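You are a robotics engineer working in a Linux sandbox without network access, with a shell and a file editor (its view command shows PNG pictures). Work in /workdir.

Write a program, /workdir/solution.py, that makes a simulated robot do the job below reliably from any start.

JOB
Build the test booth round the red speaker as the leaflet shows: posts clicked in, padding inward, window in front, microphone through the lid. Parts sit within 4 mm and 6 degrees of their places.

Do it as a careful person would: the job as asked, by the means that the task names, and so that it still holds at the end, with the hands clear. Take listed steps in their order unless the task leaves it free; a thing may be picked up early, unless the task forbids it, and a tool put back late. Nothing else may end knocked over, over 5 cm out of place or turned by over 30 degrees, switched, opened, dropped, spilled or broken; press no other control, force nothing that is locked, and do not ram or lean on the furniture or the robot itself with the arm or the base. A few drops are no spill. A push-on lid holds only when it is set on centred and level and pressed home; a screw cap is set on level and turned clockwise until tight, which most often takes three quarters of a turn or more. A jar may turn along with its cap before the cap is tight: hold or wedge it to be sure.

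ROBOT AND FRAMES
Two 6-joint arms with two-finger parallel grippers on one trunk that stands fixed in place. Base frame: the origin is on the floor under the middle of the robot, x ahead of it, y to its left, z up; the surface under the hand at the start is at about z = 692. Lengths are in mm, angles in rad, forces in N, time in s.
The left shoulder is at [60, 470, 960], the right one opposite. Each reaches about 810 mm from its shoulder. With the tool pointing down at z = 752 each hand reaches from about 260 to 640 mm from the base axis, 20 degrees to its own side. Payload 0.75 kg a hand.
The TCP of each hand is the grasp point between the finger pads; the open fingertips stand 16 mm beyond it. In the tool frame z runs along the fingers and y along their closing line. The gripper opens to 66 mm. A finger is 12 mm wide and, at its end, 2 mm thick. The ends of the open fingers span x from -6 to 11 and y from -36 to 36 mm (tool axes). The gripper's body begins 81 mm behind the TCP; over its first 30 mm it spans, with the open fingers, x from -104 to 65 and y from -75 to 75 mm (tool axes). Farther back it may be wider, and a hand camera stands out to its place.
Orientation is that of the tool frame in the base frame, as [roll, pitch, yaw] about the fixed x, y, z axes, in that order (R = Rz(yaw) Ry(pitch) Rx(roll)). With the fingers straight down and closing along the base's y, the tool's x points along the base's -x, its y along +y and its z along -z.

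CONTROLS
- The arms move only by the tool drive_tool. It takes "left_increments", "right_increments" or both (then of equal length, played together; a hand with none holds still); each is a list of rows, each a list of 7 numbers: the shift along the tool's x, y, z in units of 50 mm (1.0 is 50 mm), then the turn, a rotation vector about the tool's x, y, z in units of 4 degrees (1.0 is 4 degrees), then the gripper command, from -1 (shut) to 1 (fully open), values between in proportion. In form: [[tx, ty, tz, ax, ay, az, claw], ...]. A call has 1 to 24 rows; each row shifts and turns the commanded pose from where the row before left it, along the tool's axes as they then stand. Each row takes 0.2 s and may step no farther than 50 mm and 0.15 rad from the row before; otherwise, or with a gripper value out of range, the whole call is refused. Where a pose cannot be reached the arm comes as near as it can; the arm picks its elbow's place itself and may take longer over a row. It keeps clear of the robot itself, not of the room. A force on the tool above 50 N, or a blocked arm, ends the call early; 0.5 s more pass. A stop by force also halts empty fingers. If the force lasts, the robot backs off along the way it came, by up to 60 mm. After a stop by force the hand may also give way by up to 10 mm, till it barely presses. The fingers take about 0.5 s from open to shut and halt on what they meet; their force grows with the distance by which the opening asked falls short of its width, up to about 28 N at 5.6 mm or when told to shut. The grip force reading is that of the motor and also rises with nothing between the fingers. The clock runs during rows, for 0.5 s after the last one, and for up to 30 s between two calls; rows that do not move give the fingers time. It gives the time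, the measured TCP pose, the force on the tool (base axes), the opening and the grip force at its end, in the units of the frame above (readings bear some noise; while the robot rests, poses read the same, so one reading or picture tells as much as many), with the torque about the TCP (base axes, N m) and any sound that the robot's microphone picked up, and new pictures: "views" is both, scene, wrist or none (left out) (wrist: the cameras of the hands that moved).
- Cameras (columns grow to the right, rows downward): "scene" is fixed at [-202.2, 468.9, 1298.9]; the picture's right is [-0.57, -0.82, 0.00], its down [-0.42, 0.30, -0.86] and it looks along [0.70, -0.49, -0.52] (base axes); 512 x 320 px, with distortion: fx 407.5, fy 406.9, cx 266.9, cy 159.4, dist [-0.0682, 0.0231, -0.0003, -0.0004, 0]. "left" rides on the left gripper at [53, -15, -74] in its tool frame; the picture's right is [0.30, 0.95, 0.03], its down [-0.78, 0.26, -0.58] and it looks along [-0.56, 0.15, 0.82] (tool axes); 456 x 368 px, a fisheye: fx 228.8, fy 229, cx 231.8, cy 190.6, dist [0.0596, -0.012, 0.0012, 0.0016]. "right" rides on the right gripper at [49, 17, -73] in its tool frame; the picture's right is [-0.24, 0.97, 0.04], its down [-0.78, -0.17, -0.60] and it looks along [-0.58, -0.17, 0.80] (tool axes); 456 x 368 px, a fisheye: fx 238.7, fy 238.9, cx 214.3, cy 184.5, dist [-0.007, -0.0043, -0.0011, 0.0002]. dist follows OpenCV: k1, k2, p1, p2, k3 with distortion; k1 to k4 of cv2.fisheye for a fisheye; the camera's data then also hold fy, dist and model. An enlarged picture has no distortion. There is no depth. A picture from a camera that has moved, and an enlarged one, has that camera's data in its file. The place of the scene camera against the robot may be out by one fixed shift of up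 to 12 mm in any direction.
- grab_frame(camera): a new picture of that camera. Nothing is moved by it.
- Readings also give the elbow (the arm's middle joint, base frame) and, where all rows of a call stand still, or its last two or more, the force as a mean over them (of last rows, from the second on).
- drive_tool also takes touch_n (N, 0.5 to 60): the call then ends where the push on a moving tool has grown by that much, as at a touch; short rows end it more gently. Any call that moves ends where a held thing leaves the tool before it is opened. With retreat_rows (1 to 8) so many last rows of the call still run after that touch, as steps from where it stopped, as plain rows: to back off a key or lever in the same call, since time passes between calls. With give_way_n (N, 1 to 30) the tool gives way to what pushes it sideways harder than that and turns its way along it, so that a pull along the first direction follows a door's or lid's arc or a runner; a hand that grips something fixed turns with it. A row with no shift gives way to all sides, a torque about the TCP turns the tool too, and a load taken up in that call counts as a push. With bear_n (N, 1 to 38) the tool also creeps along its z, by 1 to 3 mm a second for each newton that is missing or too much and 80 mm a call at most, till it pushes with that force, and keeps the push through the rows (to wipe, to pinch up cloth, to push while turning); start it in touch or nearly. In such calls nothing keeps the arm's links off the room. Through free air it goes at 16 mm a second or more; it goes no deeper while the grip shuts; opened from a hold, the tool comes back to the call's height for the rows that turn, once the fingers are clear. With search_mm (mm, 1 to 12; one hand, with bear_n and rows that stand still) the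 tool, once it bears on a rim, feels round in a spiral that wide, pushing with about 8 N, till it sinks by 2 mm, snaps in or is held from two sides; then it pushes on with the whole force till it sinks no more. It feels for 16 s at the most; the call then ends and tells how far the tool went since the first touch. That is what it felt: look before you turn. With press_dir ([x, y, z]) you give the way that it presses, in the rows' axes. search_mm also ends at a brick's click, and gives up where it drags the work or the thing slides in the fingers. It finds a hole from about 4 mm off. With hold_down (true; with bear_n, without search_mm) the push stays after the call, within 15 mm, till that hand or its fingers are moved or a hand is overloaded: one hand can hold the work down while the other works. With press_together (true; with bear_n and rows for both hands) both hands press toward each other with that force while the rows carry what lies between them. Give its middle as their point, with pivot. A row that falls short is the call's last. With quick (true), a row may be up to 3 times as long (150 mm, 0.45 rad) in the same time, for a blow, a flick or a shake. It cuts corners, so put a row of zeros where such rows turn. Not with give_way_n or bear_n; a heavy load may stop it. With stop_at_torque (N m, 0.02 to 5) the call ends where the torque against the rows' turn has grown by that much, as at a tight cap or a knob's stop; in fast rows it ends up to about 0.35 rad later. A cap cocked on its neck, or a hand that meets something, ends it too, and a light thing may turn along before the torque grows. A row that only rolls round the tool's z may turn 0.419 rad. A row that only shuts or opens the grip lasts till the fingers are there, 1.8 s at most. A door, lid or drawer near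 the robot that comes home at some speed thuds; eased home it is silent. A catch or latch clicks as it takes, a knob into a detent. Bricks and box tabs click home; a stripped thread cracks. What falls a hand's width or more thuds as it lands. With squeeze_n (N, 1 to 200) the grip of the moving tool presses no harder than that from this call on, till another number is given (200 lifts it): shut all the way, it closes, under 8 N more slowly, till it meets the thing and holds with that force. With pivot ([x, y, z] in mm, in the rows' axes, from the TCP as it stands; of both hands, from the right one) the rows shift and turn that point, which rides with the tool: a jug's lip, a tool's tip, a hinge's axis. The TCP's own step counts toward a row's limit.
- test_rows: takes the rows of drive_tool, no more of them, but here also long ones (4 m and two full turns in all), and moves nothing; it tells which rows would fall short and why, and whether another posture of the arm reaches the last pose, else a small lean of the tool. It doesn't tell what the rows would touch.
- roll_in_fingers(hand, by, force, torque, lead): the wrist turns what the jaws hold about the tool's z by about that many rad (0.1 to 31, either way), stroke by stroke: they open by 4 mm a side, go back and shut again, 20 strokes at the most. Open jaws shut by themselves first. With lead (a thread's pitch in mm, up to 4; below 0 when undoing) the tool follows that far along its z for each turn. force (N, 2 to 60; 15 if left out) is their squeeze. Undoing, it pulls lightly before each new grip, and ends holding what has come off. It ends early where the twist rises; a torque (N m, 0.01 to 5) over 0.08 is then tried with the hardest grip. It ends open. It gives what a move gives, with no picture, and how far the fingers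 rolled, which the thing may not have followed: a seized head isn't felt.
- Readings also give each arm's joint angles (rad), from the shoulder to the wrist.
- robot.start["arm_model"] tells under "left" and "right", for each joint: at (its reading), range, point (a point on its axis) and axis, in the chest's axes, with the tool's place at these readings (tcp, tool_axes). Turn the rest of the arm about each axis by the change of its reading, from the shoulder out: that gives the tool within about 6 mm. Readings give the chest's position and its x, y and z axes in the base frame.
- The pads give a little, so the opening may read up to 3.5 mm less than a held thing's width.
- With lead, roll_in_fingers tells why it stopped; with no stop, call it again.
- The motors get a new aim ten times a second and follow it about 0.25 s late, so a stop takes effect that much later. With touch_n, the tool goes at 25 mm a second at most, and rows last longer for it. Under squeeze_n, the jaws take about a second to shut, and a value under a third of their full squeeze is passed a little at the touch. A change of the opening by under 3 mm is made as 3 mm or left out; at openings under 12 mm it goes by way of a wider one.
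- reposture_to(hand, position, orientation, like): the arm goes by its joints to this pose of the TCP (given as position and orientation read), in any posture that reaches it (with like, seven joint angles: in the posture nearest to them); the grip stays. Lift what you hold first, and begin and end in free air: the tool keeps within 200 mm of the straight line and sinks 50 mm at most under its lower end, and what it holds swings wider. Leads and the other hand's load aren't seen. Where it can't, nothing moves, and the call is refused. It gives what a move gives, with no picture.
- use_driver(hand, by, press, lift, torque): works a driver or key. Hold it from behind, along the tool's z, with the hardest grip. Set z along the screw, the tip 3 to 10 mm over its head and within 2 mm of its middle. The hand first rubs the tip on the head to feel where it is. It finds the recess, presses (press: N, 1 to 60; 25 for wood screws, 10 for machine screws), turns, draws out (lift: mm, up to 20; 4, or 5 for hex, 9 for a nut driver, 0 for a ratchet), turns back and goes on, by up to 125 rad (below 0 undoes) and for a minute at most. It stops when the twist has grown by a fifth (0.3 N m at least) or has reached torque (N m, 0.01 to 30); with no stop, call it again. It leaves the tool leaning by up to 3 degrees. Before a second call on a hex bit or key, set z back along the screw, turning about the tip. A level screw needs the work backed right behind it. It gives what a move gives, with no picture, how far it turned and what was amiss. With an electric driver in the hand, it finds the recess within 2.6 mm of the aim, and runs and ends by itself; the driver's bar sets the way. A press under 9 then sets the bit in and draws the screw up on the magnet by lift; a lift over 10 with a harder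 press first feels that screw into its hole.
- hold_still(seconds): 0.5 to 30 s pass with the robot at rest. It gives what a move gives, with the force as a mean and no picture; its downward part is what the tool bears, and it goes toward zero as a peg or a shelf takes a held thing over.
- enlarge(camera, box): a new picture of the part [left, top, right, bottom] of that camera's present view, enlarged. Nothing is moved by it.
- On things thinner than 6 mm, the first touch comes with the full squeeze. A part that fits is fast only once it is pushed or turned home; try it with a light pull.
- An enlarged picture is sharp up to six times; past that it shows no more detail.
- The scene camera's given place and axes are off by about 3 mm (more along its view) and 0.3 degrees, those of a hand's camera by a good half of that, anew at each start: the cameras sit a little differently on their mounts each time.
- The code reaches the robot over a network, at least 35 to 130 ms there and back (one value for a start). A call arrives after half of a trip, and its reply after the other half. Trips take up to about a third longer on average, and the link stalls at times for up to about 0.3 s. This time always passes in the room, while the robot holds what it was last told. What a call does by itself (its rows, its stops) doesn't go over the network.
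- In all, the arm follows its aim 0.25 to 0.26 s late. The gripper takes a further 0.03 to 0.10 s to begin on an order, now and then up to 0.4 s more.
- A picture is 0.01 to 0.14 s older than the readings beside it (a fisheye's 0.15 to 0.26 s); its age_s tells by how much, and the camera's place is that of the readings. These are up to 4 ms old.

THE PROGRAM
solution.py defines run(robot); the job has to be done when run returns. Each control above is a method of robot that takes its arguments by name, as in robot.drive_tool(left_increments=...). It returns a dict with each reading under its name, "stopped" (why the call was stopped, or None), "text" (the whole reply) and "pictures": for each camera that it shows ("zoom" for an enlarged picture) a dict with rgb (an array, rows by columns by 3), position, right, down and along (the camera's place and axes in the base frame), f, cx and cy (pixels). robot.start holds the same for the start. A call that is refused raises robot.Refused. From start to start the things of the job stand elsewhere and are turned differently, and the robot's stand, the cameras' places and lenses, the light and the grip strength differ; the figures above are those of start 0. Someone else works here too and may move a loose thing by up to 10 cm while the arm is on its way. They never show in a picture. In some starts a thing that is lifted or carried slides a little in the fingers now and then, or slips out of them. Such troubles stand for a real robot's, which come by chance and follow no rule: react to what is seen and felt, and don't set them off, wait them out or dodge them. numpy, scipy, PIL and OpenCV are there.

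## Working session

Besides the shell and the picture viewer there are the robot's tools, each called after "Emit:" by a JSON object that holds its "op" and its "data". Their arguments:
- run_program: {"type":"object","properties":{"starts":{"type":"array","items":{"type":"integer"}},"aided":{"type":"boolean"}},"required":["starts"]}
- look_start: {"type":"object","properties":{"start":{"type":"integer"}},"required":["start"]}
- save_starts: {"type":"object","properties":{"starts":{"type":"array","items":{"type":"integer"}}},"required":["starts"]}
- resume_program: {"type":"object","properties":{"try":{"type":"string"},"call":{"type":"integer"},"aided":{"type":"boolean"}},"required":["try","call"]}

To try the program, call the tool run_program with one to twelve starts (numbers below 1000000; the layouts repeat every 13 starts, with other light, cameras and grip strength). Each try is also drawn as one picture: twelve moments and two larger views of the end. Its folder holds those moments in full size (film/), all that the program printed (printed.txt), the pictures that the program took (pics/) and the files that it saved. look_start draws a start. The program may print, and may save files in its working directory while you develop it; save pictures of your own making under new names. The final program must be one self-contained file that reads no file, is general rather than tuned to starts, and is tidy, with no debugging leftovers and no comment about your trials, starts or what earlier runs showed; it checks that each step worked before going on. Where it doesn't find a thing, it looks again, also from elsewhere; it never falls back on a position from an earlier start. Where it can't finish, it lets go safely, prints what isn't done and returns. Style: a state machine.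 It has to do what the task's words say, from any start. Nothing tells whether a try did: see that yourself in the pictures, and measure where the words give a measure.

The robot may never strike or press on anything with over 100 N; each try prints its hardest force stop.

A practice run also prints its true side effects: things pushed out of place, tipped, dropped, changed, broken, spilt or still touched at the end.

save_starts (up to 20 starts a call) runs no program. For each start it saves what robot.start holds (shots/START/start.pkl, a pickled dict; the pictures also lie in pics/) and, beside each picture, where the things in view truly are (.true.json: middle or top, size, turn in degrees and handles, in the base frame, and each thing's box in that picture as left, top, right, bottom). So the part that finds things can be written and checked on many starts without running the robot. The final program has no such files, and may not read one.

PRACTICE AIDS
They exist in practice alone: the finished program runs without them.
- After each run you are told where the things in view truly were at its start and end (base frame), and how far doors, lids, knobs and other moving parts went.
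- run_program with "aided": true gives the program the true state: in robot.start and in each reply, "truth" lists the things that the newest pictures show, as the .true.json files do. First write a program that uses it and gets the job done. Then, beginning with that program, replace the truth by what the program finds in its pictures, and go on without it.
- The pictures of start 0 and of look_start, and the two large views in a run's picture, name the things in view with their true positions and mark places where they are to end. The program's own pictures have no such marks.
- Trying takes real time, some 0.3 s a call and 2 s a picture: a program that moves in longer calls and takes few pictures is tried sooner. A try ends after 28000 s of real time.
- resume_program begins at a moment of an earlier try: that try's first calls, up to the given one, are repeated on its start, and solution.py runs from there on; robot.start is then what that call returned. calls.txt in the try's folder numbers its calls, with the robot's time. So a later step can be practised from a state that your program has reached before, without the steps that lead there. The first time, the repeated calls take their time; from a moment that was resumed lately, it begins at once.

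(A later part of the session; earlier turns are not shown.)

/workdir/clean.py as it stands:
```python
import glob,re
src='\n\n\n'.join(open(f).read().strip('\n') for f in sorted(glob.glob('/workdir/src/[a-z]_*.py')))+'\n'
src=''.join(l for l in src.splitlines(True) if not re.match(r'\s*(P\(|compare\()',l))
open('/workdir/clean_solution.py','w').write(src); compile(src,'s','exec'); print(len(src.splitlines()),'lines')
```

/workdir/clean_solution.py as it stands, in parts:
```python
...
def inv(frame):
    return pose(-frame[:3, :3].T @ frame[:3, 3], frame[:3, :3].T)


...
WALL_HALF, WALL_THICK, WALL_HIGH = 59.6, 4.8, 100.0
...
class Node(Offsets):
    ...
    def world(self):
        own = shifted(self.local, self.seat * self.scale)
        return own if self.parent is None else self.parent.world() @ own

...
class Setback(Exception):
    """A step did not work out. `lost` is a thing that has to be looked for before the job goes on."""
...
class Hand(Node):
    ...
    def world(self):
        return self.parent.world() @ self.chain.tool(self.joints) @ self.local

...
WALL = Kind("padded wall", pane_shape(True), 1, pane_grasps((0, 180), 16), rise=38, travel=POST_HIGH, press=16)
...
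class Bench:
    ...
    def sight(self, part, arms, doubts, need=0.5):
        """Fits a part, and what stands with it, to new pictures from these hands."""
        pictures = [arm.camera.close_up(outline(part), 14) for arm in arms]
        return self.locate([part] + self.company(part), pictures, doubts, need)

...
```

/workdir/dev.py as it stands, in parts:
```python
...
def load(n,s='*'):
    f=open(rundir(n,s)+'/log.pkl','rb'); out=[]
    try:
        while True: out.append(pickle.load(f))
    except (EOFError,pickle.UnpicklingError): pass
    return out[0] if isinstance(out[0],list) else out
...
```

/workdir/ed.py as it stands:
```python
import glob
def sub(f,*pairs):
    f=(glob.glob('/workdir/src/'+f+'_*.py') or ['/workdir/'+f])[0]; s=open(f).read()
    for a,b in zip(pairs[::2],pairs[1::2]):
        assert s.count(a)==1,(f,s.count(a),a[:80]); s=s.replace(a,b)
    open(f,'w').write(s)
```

View /workdir/v/a.png

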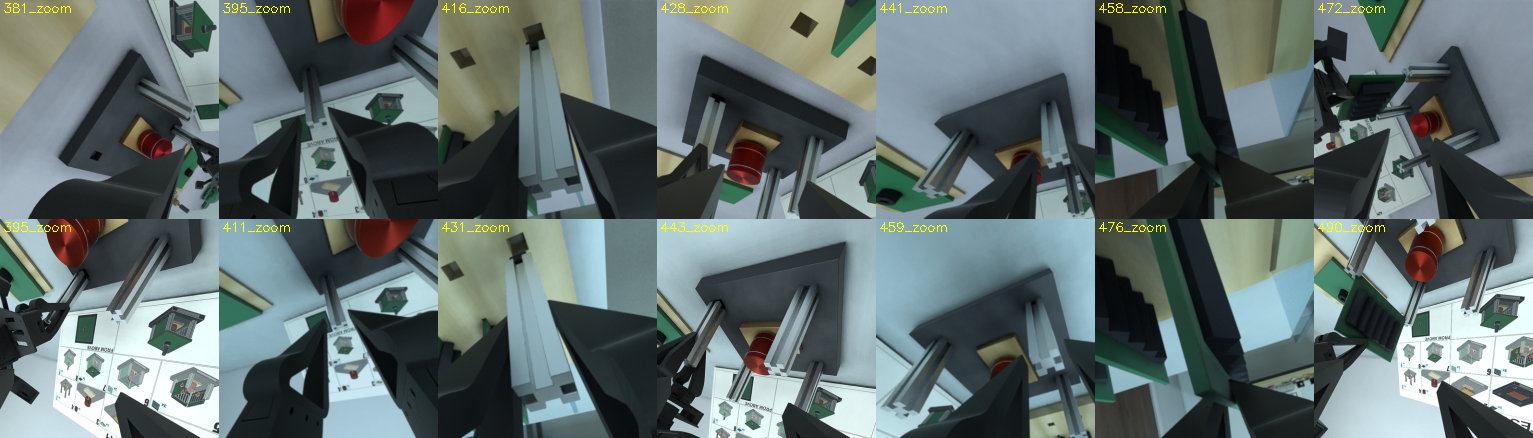

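Emit:
{"op": "run_program", "data": {"starts": [12004,1000,2001,106]}}

```text
start 12004: the program ran to its end; ended at 1403 s after 960 calls; force stops 0; side effects: none; picture: runs/028_start12004/film.png
truly, at the start (base frame, mm): booth base middle [523.0, -84.0, 789.0], turned -177.0 degrees; sample block middle [393.0, -340.0, 792.0], turned -100.0 degrees; red speaker middle [404.0, -264.0, 809.0], turned -39.0 degrees; clear window middle [457.0, 235.0, 832.0], turned 81.0 degrees; padded wall middle [510.0, 226.0, 831.0], turned -99.0 degrees; padded wall middle [570.0, 216.0, 831.0], turned -99.0 degrees; padded wall middle [630.0, 206.0, 831.0], turned -99.0 degrees; booth lid middle [509.0, -366.0, 802.0], turned 88.0 degrees; measuring microphone middle [346.0, -428.0, 833.0], turned -127.0 degrees; corner post middle [438.0, 121.0, 849.0], turned 81.0 degrees; corner post middle [498.0, 111.0, 849.0], turned 81.0 degrees; corner post middle [558.0, 101.0, 849.0], turned 81.0 degrees; corner post middle [618.0, 91.0, 849.0], turned 173.0 degrees; wall rack middle [540.0, 174.0, 790.0], turned -99.0 degrees; lid board middle [464.0, -353.0, 795.0], turned -98.0 degrees
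truly, at the end (base frame, mm): booth base middle [500.0, -116.0, 789.0], turned -174.0 degrees; sample block middle [501.0, -115.0, 804.0], turned 6.0 degrees; red speaker middle [501.0, -114.0, 836.0], turned -93.0 degrees; clear window middle [495.0, -55.0, 852.0], turned 6.0 degrees; padded wall middle [555.0, -109.0, 852.0], turned -84.0 degrees; padded wall middle [445.0, -120.0, 852.0], turned 96.0 degrees; padded wall middle [506.0, -170.0, 852.0], turned -174.0 degrees; booth lid middle [500.0, -115.0, 917.0], turned 6.0 degrees; measuring microphone middle [499.0, -116.0, 937.0], turned -30.0 degrees; corner post middle [554.0, -49.0, 847.0], turned 6.0 degrees; corner post middle [446.0, -183.0, 847.0], turned 96.0 degrees; corner post middle [567.0, -170.0, 847.0], turned 6.0 degrees; corner post middle [433.0, -61.0, 847.0], turned 96.0 degrees; lid board middle [464.0, -352.0, 795.0], turned -98.0 degrees
survey 109 cpu 12 19 [ 2. -2.] [0.12 0.49] []
Setback: the window is not where it was
Setback: the window is not where it was
Setback: the window is not where it was
Setback: the window is not where it was
Setback: the window is not where it was
The booth is built.
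cpu 181

start 1000: the program ran to its end; ended at 991 s after 727 calls; force stops 0; side effects: none; picture: runs/028_start1000/film.png
truly, at the start (base frame, mm): booth base middle [523.0, -202.0, 785.0], turned 88.0 degrees; sample block middle [373.0, -534.0, 788.0], turned -83.0 degrees; red speaker middle [348.0, -442.0, 804.0], turned 166.0 degrees; clear window middle [399.0, 140.0, 826.0], turned 88.0 degrees; padded wall middle [457.0, 138.0, 826.0], turned -92.0 degrees; padded wall middle [523.0, 137.0, 826.0], turned -92.0 degrees; padded wall middle [589.0, 135.0, 826.0], turned -92.0 degrees; booth lid middle [516.0, -529.0, 798.0], turned 177.0 degrees; measuring microphone middle [358.0, -624.0, 828.0], turned 103.0 degrees; corner post middle [395.0, 15.0, 843.0], turned 88.0 degrees; corner post middle [461.0, 13.0, 843.0], turned 88.0 degrees; corner post middle [527.0, 11.0, 843.0], turned -177.0 degrees; corner post middle [593.0, 9.0, 843.0], turned 84.0 degrees; wall rack middle [497.0, 87.0, 786.0], turned -92.0 degrees
truly, at the end (base frame, mm): booth base middle [523.0, -202.0, 785.0], turned 88.0 degrees; sample block middle [524.0, -201.0, 799.0], turned 88.0 degrees; red speaker middle [523.0, -203.0, 831.0], turned -9.0 degrees; clear window middle [590.0, -203.0, 846.0], turned 88.0 degrees; padded wall middle [520.0, -262.0, 846.0], turned 178.0 degrees; padded wall middle [525.0, -142.0, 846.0], turned -2.0 degrees; padded wall middle [464.0, -201.0, 846.0], turned 88.0 degrees; booth lid middle [522.0, -202.0, 909.0], turned -2.0 degrees; measuring microphone middle [522.0, -202.0, 928.0], turned 125.0 degrees; corner post middle [455.0, -266.0, 841.0], turned 88.0 degrees; corner post middle [587.0, -270.0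, 841.0], turned -2.0 degrees; corner post middle [459.0, -134.0, 841.0], turned 88.0 degrees; corner post middle [591.0, -138.0, 841.0], turned 88.0 degrees; lid board middle [455.0, -536.0, 790.0], turned -92.0 degrees
survey 120 cpu 13 18 [-1.  4.] [ 0.13 -0.41] []
The booth is built.
cpu 116

start 2001: the program ran to its end; ended at 1047 s after 753 calls; force stops 0; side effects: none; picture: runs/028_start2001/film.png
truly, at the start (base frame, mm): booth base middle [523.0, -202.0, 785.0], turned 88.0 degrees; sample block middle [373.0, -534.0, 788.0], turned -83.0 degrees; red speaker middle [348.0, -442.0, 804.0], turned 166.0 degrees; clear window middle [399.0, 140.0, 826.0], turned 88.0 degrees; padded wall middle [457.0, 138.0, 826.0], turned -92.0 degrees; padded wall middle [523.0, 137.0, 826.0], turned -92.0 degrees; padded wall middle [589.0, 135.0, 826.0], turned -92.0 degrees; booth lid middle [516.0, -529.0, 798.0], turned 177.0 degrees; measuring microphone middle [358.0, -624.0, 828.0], turned 103.0 degrees; corner post middle [395.0, 15.0, 843.0], turned 88.0 degrees; corner post middle [461.0, 13.0, 843.0], turned 88.0 degrees; corner post middle [527.0, 11.0, 843.0], turned -177.0 degrees; corner post middle [593.0, 9.0, 843.0], turned 84.0 degrees; wall rack middle [497.0, 87.0, 786.0], turned -92.0 degrees
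truly, at the end (base frame, mm): booth base middle [523.0, -202.0, 785.0], turned 88.0 degrees; sample block middle [523.0, -201.0, 799.0], turned 88.0 degrees; red speaker middle [524.0, -200.0, 831.0], turned -110.0 degrees; clear window middle [589.0, -204.0, 846.0], turned 88.0 degrees; padded wall middle [522.0, -261.0, 846.0], turned 178.0 degrees; padded wall middle [526.0, -142.0, 846.0], turned -2.0 degrees; padded wall middle [464.0, -200.0, 846.0], turned 88.0 degrees; booth lid middle [523.0, -201.0, 909.0], turned -92.0 degrees; measuring microphone middle [523.0, -201.0, 928.0], turned -145.0 degrees; corner post middle [455.0, -266.0, 841.0], turned 88.0 degrees; corner post middle [587.0, -270.0, 841.0], turned -1.0 degrees; corner post middle [592.0, -138.0, 841.0], turned 88.0 degrees; corner post middle [460.0, -134.0, 841.0], turned 88.0 degrees; lid board middle [455.0, -536.0, 790.0], turned -92.0 degrees
survey 129 cpu 14 18 [-0.  2.] [-0.18 -0.01] []
The booth is built.
cpu 151

start 106: the program ran to its end; ended at 1050 s after 728 calls; force stops 0; side effects: none; picture: runs/028_start106/film.png
truly, at the start (base frame, mm): booth base middle [494.0, -63.0, 717.0], turned 12.0 degrees; sample block middle [438.0, -337.0, 719.0], turned -71.0 degrees; red speaker middle [428.0, -237.0, 735.0], turned 76.0 degrees; clear window middle [376.0, 260.0, 756.0], turned 97.0 degrees; padded wall middle [429.0, 267.0, 756.0], turned -83.0 degrees; padded wall middle [490.0, 274.0, 756.0], turned -83.0 degrees; padded wall middle [550.0, 282.0, 756.0], turned -83.0 degrees; booth lid middle [585.0, -298.0, 729.0], turned 104.0 degrees; measuring microphone middle [442.0, -414.0, 758.0], turned 76.0 degrees; corner post middle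 [390.0, 145.0, 772.0], turned 97.0 degrees; corner post middle [451.0, 153.0, 772.0], turned -180.0 degrees; corner post middle [511.0, 160.0, 772.0], turned 98.0 degrees; corner post middle [572.0, 168.0, 772.0], turned 97.0 degrees; wall rack middle [473.0, 226.0, 717.0], turned -83.0 degrees; lid board middle [530.0, -302.0, 722.0], turned -78.0 degrees
truly, at the end (base frame, mm): booth base middle [472.0, -74.0, 717.0], turned 2.0 degrees; sample block middle [473.0, -74.0, 731.0], turned 2.0 degrees; red speaker middle [472.0, -73.0, 760.0], turned -2.0 degrees; clear window middle [475.0, -135.0, 775.0], turned 1.0 degrees; padded wall middle [417.0, -76.0, 775.0], turned 91.0 degrees; padded wall middle [471.0, -19.0, 775.0], turned 2.0 degrees; padded wall middle [528.0, -72.0, 775.0], turned -88.0 degrees; booth lid middle [472.0, -74.0, 835.0], turned 92.0 degrees; measuring microphone middle [472.0, -73.0, 853.0], turned 44.0 degrees; corner post middle [535.0, -133.0, 770.0], turned 92.0 degrees; corner post middle [410.0, -15.0, 770.0], turned -179.0 degrees; corner post middle [413.0, -137.0, 770.0], turned 92.0 degrees; corner post middle [532.0, -11.0, 770.0], turned 92.0 degrees
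survey 99 cpu 14 19 [3. 1.] [-0.13 -0.06] []
The booth is built.
cpu 151
```

```bash
cd /workdir; sed -n '/== speaker/,/== post/p' runs/028_start12004/dbg.txt | sed 's/  */ /g' | cut -c1-170 | head -30; echo ....; sed -n '/== speaker/,/== post/p' runs/028_start2001/dbg.txt | sed 's/  */ /g' | cut -c1-170 | head -30;  echo ....; sed -n '/== window/,/== lid/p' runs/028_start12004/dbg.txt | sed 's/  */ /g' | cut -c1-150 | grep -v "rack\|peck\|down\|base" | head -50
```

```text
== speaker [0. 0. 9.8] call 151 0.1 R10@[ 0. 32.] [-7.74 2.65]
 fit 55 ok speaker 0.77/169 all 0.79 chi 7 [ 0. 0.2 -0.5] [-0.1 -0. -0.1] call 156
 fit 56 ok speaker 0.76/176 all 0.77 chi 1 [-0.1 0. 0. ] [-0. -0. 0.] call 159
 grasp [-0.37 -0.79 -0.29]
 fit 57 ok speaker 0.88/143 all 0.88 chi 2 HELD [0.2 0.7 1. ] [ 0.3 -0.1 -0.1] call 168
 then 0.1 R10@[ 0. 32.]
 fit 58 ok base 0.95/321 all 0.95 chi 3 [0.2 0.1 0.1] [ 0. 0. -0.] call 175
 fit 59 ok speaker 0.83/150 all 0.83 chi 6 HELD [-0.1 -0.1 0.4] [-0.1 0.3 0. ] call 175
 seen [ 2.2 0.1 27.5 -0.1 -0.6 0.5] [27.8 27.32 27.61 27.13]
 peck (0, 0) -1 [-0.6 -1.5 1.6 -0.4 0.1 -0.4] 0.0 [-0.6 -1. 3.3]
 fit 60 ok base 0.89/317 all 0.92 chi 3 [-0. -0.1 0. ] [ 0. 0. -0.1] call 183
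 fit 61 ok speaker 0.88/139 all 0.88 chi 2 HELD [0.1 0.1 0.2] [-0.2 -0.1 0. ] call 183
 seen [-0.6 -1.6 1.5 -0.2 -0.1 -0.2] [1.65 1.64 1.44 1.43]
 fit 62 ok base 0.92/306 all 0.81 chi 6 [ 0.1 0.3 -0. ] [-0. 0. 0.2] call 187
 fit 63 ok speaker 0.78/144 all 0.78 chi 1 HELD [-0. 0.1 -0.1] [-0. -0. -0.] call 187
 seen [-0.2 -0.7 14.1 0.2 -0.3 -0.1] [14.17 13.93 14.26 14.03]
 peck (0, 0) -1 [-0.4 -0.8 1.8 -0.1 0.1 0.1] 0.0 [0.3 1. 3.5]
 fit 64 ok base 0.89/316 all 0.85 chi 2 [-0.2 -0.1 -0. ] [-0. -0. -0.1] call 194
 fit 65 ok speaker 0.88/137 all 0.88 chi 1 HELD [ 0. -0. 0.2] [-0.1 -0. 0.1] call 194
 seen [-0.4 -1. 1.6 -0.1 0. 0.3] [1.64 1.68 1.6 1.64]
 fit 66 ok base 0.92/387 all 0.92 chi 3 [-0.1 0. -0. ] [-0. -0. -0.] call 202
 fit 67 ok speaker 0.87/223 all 0.87 chi 4 [-0. 0.2 1.7] [-0.3 -0.1 0.2] call 202
 final [2.09 0.31] [-0.45 -1.03 1.76] True
== post [66.1 66.1 0.7] call 202 1.6 R60@[ 0. 72.] [-7.66 0.67]
....
== speaker [0. 0. 9.8] call 172 0.0 R0@[ 0. 32.] [-0.19 -0.07]
 fit 57 ok speaker 0.89/164 all 0.90 chi 9 [ 0.8 -0.9 -0.8] [ 0.2 -0. 0.2] call 176
 fit 58 ok speaker 0.92/169 all 0.93 chi 2 [-0. 0.1 0. ] [0. 0. 0.1] call 179
 grasp [-0.65 0.06 0. ]
 fit 59 ok speaker 0.87/140 all 0.87 chi 1 HELD [-0.1 1. -0.1] [0.3 0.1 0.1] call 188
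 then 0.0 R0@[ 0. 32.]
 fit 60 ok base 0.94/345 all 0.95 chi 2 [ 0.1 -0. 0.1] [-0. 0. -0.] call 194
 fit 61 ok speaker 0.91/172 all 0.91 chi 20 HELD [-0.2 -0.3 0.6] [-0.2 0.1 -0. ] call 194
 seen [-0.7 1.7 26.9 0.3 0.6 -0.3] [27.12 27.21 26.56 26.65]
 peck (0, 0) -1 [ 0.8 -0.2 1. -0.2 -0.3 0. ] 0.0 [7.3 4.9 7.7]
 fit 62 ok base 0.90/360 all 0.91 chi 2 [ 0.1 -0.1 -0. ] [ 0. -0. -0.] call 202
 fit 63 ok speaker 0.88/158 all 0.88 chi 6 HELD [-0.1 0.2 0.1] [0.4 0. 0. ] call 202
 seen [ 0.8 0. 1.2 0.1 -0.4 0.1] [1. 1.18 1.3 1.48]
 fit 64 ok base 0.90/407 all 0.88 chi 4 [-0. -0.1 0. ] [-0. 0. 0.1] call 209
 fit 65 ok speaker 0.87/208 all 0.87 chi 3 [ 0.2 -0.5 1.3] [0.3 0.1 0.1] call 209
 final [1.71 0.29] [ 0.96 -0.46 1.35] True
== post [ 66.1 -66.1 0.7] call 209 1.1 R50@[ 0. 72.] [-0.09 -2.15]
....
== window [ 0. -66.1 0. ] call 713 5.2 L60@[-42. 78.] R30@[ 0. 76.] [-7.75 1.9 ]
 fit 161 FAILED window 0.52/85 all 0.73 chi 2 [-0. 1.4 0.2] [ 0. -0. -0.2] call 720
SETBACK the window is not where it was 720
 fit 163 ok window 0.84/110 all 0.84 chi 3 [-0. 1.8 -0.1] [-0. -0. -0.] call 733
== window [ 0. -66.1 0. ] call 733 5.2 L60@[-42. 78.] R30@[ 0. 76.] [-7.76 1.84]
 fit 164 FAILED window 0.41/86 all 0.67 chi 2 [ 0. -0.4 0.1] [-0. -0. 0.2] call 737
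SETBACK the window is not where it was 737
 fit 166 ok window 0.96/118 all 0.96 chi 0 [0.1 0.3 0. ] [-0. -0. 0.] call 749
== window [ 0. -66.1 0. ] call 749 5.2 L60@[-42. 78.] R30@[ 0. 76.] [-7.76 1.79]
 fit 167 FAILED window 0.36/86 all 0.67 chi 3 [ 0.1 -0.5 0.2] [-0. -0. 0.1] call 753
SETBACK the window is not where it was 753
 fit 169 ok window 0.76/108 all 0.76 chi 1 [-0.7 0.9 0. ] [-0. -0. 0.1] call 766
== window [ 0. -66.1 0. ] call 766 5.2 L60@[-42. 78.] R30@[ 0. 76.] [-7.75 1.89]
 fit 170 FAILED window 0.42/86 all 0.69 chi 2 [ 0.1 -0.9 0.1] [-0. -0. 0.1] call 770
SETBACK the window is not where it was 770
 fit 172 ok window 0.95/113 all 0.95 chi 0 [0. 0. 0.1] [-0. -0. -0.1] call 783
== window [ 0. -66.1 0. ] call 783 5.2 L60@[-42. 78.] R30@[ 0. 76.] [-7.74 1.9 ]
 fit 173 FAILED window 0.40/85 all 0.67 chi 2 [ 0.1 -0.7 0. ] [-0. -0. 0.2] call 787
SETBACK the window is not where it was 787
 fit 175 ok window 0.80/108 all 0.80 chi 0 [ 0.1 0.2 -0. ] [-0. 0. 0.1] call 801
== window [ 0. -66.1 0. ] call 801 5.2 L60@[-42. 78.] R30@[ 0. 76.] [-7.74 1.9 ]
 fit 176 ok window 0.50/86 all 0.72 chi 2 [-0. -0.7 0.1] [ 0. -0. 0.1] call 804
 fit 177 ok window 0.54/84 all 0.76 chi 1 [0.3 0.1 0. ] [-0. -0. 0.1] call 808
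 grasp [ 0.33 -0.47 -0.03]
 fit 178 ok window 0.85/85 all 0.85 chi 0 HELD [-0.5 0.1 0.5] [ 0. 0.3 -0. ] call 816
 then 4.4 L60@[-42. 78.] R30@[ 0. 76.]
 fit 179 ok window 0.93/124 all 0.93 chi 0 HELD [-0.5 0. 0.1] [-0. 0.2 -0. ] call 820
 fit 180 ok window 0.87/122 all 0.87 chi 1 HELD [-0.1 -0. 0.1] [-0. -0. -0.] call 824
 grasp [ 0.23 -0.17 0.5 ]
 fit 181 ok window 0.87/78 all 0.87 chi 0 HELD [ 0.1 -0.3 0.1] [-0.2 -0. 0.1] call 832
 then 0.4 R30@[ 0. 76.]
 fit 183 ok window 0.77/248 all 0.77 chi 1 HELD [ 0.7 -0. 0.1] [-0.1 -0.3 0. ] call 839
 seen [ -1.5 -0.7 133.8 -0.1 0.4 -0.1] [133.45 133.46 134.12 134.13]
 fit 185 ok window 0.77/235 all 0.77 chi 2 HELD [-0. 0.1 0.4] [-0. 0. 0.] call 848
 seen [ 0.8 -0.6 95.1 0. -0.4 0.2] [95.45 95.45 94.69 94.69]
 press 6 [-1.2 -0.5 1.3 -0.2 0.2 -0.3] [ 4.2 5. 10.2] False
 press 14 [-1.3 -0.6 1.2 -0.3 0.2 -0.2] [ 3.5 2.7 17.4] False
 fit 187 ok window 0.73/180 all 0.73 chi 7 [ 0.8 -1. 0.7] [ 2.1 0.4 -0.3] call 865
 final [2.08 2.24] [-1.89 0.48 0.71] True
== lid [ 0. 0. 96.3] call 865 0.1 R10@[ 0. 25.] [-7.73 2.06]
```

```bash
cd /workdir && grep -l "fingers missed" runs/0[12]*/printed.txt | tr '\n' ' '; echo; grep -h -B3 "SETBACK the fingers missed" runs/02*/dbg.txt | sed 's/  */ /g' | cut -c1-130 | head -20; python3 - <<'EOF'
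import pickle,glob,numpy as np
W=[]
for f in sorted(glob.glob('runs/028_*/log.pkl'))+sorted(glob.glob('runs/023_*/log.pkl')):
    fh=open(f,'rb'); last={'left':66,'right':66}; pend=None; row=[]
    while True:
        try: n,k,r=pickle.load(fh)
        except Exception: break
        if n=='note' or 'left_width' not in r: continue
        if pend: row.append('%.1f>%.1f'%(pend[1],r[pend[0]+'_width'])); pend=None
        for s in last:
            w=r[s+'_width']
            if last[s]>25 and w<16: pend=(s,w)
            last[s]=w
    print(f[5:20],' '.join(row))
EOF
```

```text
runs/019_start6/printed.txt runs/022_start59/printed.txt runs/022_start63/printed.txt runs/024_start95/printed.txt runs/025_start82/printed.txt runs/026_start106/printed.txt runs/027_start1000/printed.txt runs/027_start2001/printed.txt 
 fit 108 ok padded wall 0.94/93 all 0.86 chi 8 [-0. 0.1 0.5] [ 0.1 -0. 0. ] call 393
 fit 109 ok padded wall 0.88/94 all 0.90 chi 19 [-1.3 0.4 0.2] [-0. -0. -0.1] call 397
 grasp [ 0.03 0.43 -0.51]
SETBACK the fingers missed the padded wall 400
--
 fit 114 ok padded wall 0.93/97 all 0.93 chi 0 [ 1.3 0.3 -0.3] [ 0.1 -0.5 -0.1] call 457
 fit 115 ok padded wall 0.92/93 all 0.92 chi 0 [ 0.4 0. -0.1] [ 0. -0.3 -0. ] call 461
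 grasp [-0.19 -0.68 0.55]
SETBACK the fingers missed the padded wall 464
--
 fit 57 ok sample block 0.71/128 all 0.72 chi 55 [-1.9 -1. -3.2] [-0. 0. 0.2] call 168
 fit 58 ok sample block 0.86/133 all 0.85 chi 14 [-0.1 -0.1 -0.5] [-0. -0. -0.2] call 172
 grasp [-1.1 0.75 -1.59]
SETBACK the fingers missed the sample block 177
--
 fit 61 ok sample block 0.80/154 all 0.87 chi 26 [ 7.3 -4.1 -2.7] [ 0.2 0. -0.3] call 195
 fit 62 ok sample block 0.73/143 all 0.81 chi 11 [ 0.6 0.1 -0.8] [-0.1 -0. 0.8] call 199
 grasp [-0.31 1.19 -3. ]
SETBACK the fingers missed the sample block 204
--
028_start1000/l 4.0>4.0 4.0>4.0 4.0>4.0 4.0>4.0 4.0>4.0 4.0>4.0
028_start106/lo 3.7>3.7 3.7>3.7 3.7>3.7 3.7>3.7 3.7>3.7 3.7>3.7
028_start12004/ 3.6>3.6 3.6>3.6 3.6>3.6 3.6>3.6 3.6>3.6 3.6>3.6 3.6>3.6 3.6>3.6 3.6>3.6
028_start2001/l 3.9>3.9 3.9>3.9 3.9>3.9 3.9>3.9 3.9>3.9 3.9>3.9
023_start58/log 3.3>3.3 3.3>3.3 3.7>3.7 3.7>3.7 3.3>3.3 3.3>3.3 3.3>3.3
023_start67/log 3.4>3.4 3.4>3.4 3.4>3.4 3.4>3.4 3.8>3.8 3.8>3.8
023_start68/log 3.5>3.5 3.6>3.6 3.6>3.6 3.6>3.6 3.6>3.6
023_start69/log 4.1>3.9 3.9>4.1 3.9>3.9 4.1>3.9 3.9>3.9 4.1>4.1
023_start72/log 4.0>4.0 4.0>4.0 4.0>4.0 4.0>4.0 4.0>4.0 4.0>4.0 4.1>4.1 4.1>4.1
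023_start73/log 3.2>3.2 3.2>3.2 3.2>3.2 3.4>3.4
023_start75/log 4.1>4.1 4.1>4.1 4.1>4.1 4.1>4.1 4.1>4.1 4.1>4.1 0.0>0.0
023_start77/log 4.0>4.0 4.0>4.0 4.0>4.0 4.0>4.0 4.0>4.0 4.2>4.2 4.0>4.0
023_start78/log 3.4>3.4 3.4>3.4 3.4>3.4 3.4>3.4 3.2>3.2
023_start83/log 0.0>0.0 3.5>3.5 3.5>3.5 3.5>3.5 3.5>3.5 3.5>3.5 3.5>3.5 3.5>3.5 3.5>3.5
```

```bash
cd /workdir && python3 - <<'EOF'
import pickle,glob,numpy as np
for f,c in (('runs/022_start59/log.pkl',400),('runs/022_start63/log.pkl',464)):
    try: fh=open(f,'rb')
    except Exception as e: print(e); continue
    i=0
    while True:
        try: n,k,r=pickle.load(fh)
        except Exception: break
        if n in('note','start'): continue
        i+=1
        if c-1<=i<=c+3 and 'left_width' in r: print(f[5:17],i,n,r['time'],r['left_width'],r['left_grasp_force'],r['right_width'],{a:np.shape(b) for a,b in k.items() if 'incr' in a})
EOF
```

```text
022_start59/ 399 reposture_to 529.8 35.8 0.1 28.8 {}
022_start59/ 400 drive_tool 531.0 13.7 20.7 28.8 {'left_increments': (2, 7)}
022_start59/ 401 drive_tool 532.0 13.7 21.0 28.8 {'left_increments': (2, 7)}
022_start59/ 402 reposture_to 532.8 13.7 20.6 28.8 {}
022_start59/ 403 drive_tool 533.9 25.7 0.0 28.8 {'left_increments': (2, 7)}
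022_start63/ 463 reposture_to 615.2 3.5 33.0 36.3 {}
022_start63/ 464 drive_tool 616.3 3.5 33.4 14.0 {'right_increments': (2, 7)}
022_start63/ 465 drive_tool 617.3 3.5 33.4 14.0 {'left_increments': (2, 7)}
022_start63/ 466 drive_tool 618.2 3.5 33.2 14.0 {'right_increments': (2, 7)}
022_start63/ 467 reposture_to 619.0 3.5 33.6 14.0 {}
```

```bash
cd /workdir && cat > t2.py <<'EOF'
from ed import sub
sub('a','import contextlib\n','import collections\nimport contextlib\n')
sub('m','''        self.sought = None     # the part that last had to be looked for; it may just show poorly from here

    def _see(self, part, arm, doubts, need):
        if not self.bench.sight(part, [arm], doubts, need - 0.17 * (part is self.sought)):
            self.sought = part
''','''        self.searches = collections.Counter()     # how often a part was looked for since the last good grasp
        self.snags = collections.Counter()     # how often the fingertips caught a wall's padding

    def _see(self, part, arm, doubts, need):
        """Asks less of a part that was found from elsewhere meanwhile: it may just show poorly from here."""
        searches = min(self.searches[part], 2)
        if not self.bench.sight(part, [arm], doubts if searches < 2 else (0,), need - 0.17 * searches):
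            self.searches[part] += 1
''','''        arm, bench = hold.arm, self.bench

        def goal(back=0.0):
''','''        arm, bench, short = hold.arm, self.bench, 1.5 * min(self.snags[part], 2)

        def goal(back=short):
''','''        return (inv(arm.hand.world()) @ goal())[:3, 3] * (1, 0, 1)
''','''        return (inv(arm.hand.world()) @ goal(0))[:3, 3] * (1, 0, 1)
''','''            raise Setback(f"the fingers missed the {part.kind.name}", part)
''','''            self.snags[part] += part.kind is WALL and arm.width > WALL_THICK
            raise Setback(f"the fingers missed the {part.kind.name}", part)
        self.searches.clear()
''')
EOF
python3 t2.py && python3 clean.py && python3 unused.py && cp clean_solution.py solution.py && sed -n '/^class Fingers/,/def let_go/p' solution.py
```

```text
2498 lines
spread( []
belief.scale []
.force [2192, 2246, 2256]
class Fingers:
    """Takes parts from where they stand or from the other hand, and lets them go."""

    PULL = 24.0     # the hardest pull on a stand, in N

    def __init__(self, bench):
        self.bench = bench
        self.searches = collections.Counter()     # how often a part was looked for since the last good grasp
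        self.snags = collections.Counter()     # how often the fingertips caught a wall's padding

    def _see(self, part, arm, doubts, need):
        """Asks less of a part that was found from elsewhere meanwhile: it may just show poorly from here."""
        searches = min(self.searches[part], 2)
        if not self.bench.sight(part, [arm], doubts if searches < 2 else (0,), need - 0.17 * searches):
            self.searches[part] += 1
            raise Setback(f"the {part.kind.name} is not where it was", part)

    def _close_in(self, part, hold):
        """Brings the open fingers to the part; gives by how much they stand beside their goal."""
        arm, bench, short = hold.arm, self.bench, 1.5 * min(self.snags[part], 2)

        def goal(back=short):
            return part.world() @ hold.approach @ pose(-Z * back)

        arm.grip(opening_for(part, hold.grasp))
        bench.reach(arm, goal(BACK))
        self._see(part, arm, (1, 4), 0.62)
        arm.glide(goal(BACK - 8))
        arm.glide(goal(hold.grasp.bite + 16))
        self._see(part, arm, (0.3, 2), 0.55)
        arm.glide(goal(), 9)
        for _ in range(2):
            if stride_between(arm.hand.world(), goal(), 60) > 1.4:
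                arm.step(goal())
        if stride_between(arm.hand.world(), goal(), 60) > 5:
            raise Setback(f"the fingers do not get round the {part.kind.name}", part)
        return (inv(arm.hand.world()) @ goal(0))[:3, 3] * (1, 0, 1)

    def grasp(self, part, hold):
        """Closes the fingers on the part; gives its pose in the hand."""
        arm, aside = hold.arm, self._close_in(part, hold)
        arm.grip(0)
        if not hold.grasp.fits(arm.width, part.scale):
            self.snags[part] += part.kind is WALL and arm.width > WALL_THICK
            raise Setback(f"the fingers missed the {part.kind.name}", part)
        self.searches.clear()
        return pose(aside) @ inv(hold.tool)

    def let_go(self, arm, wider=9.0):
```

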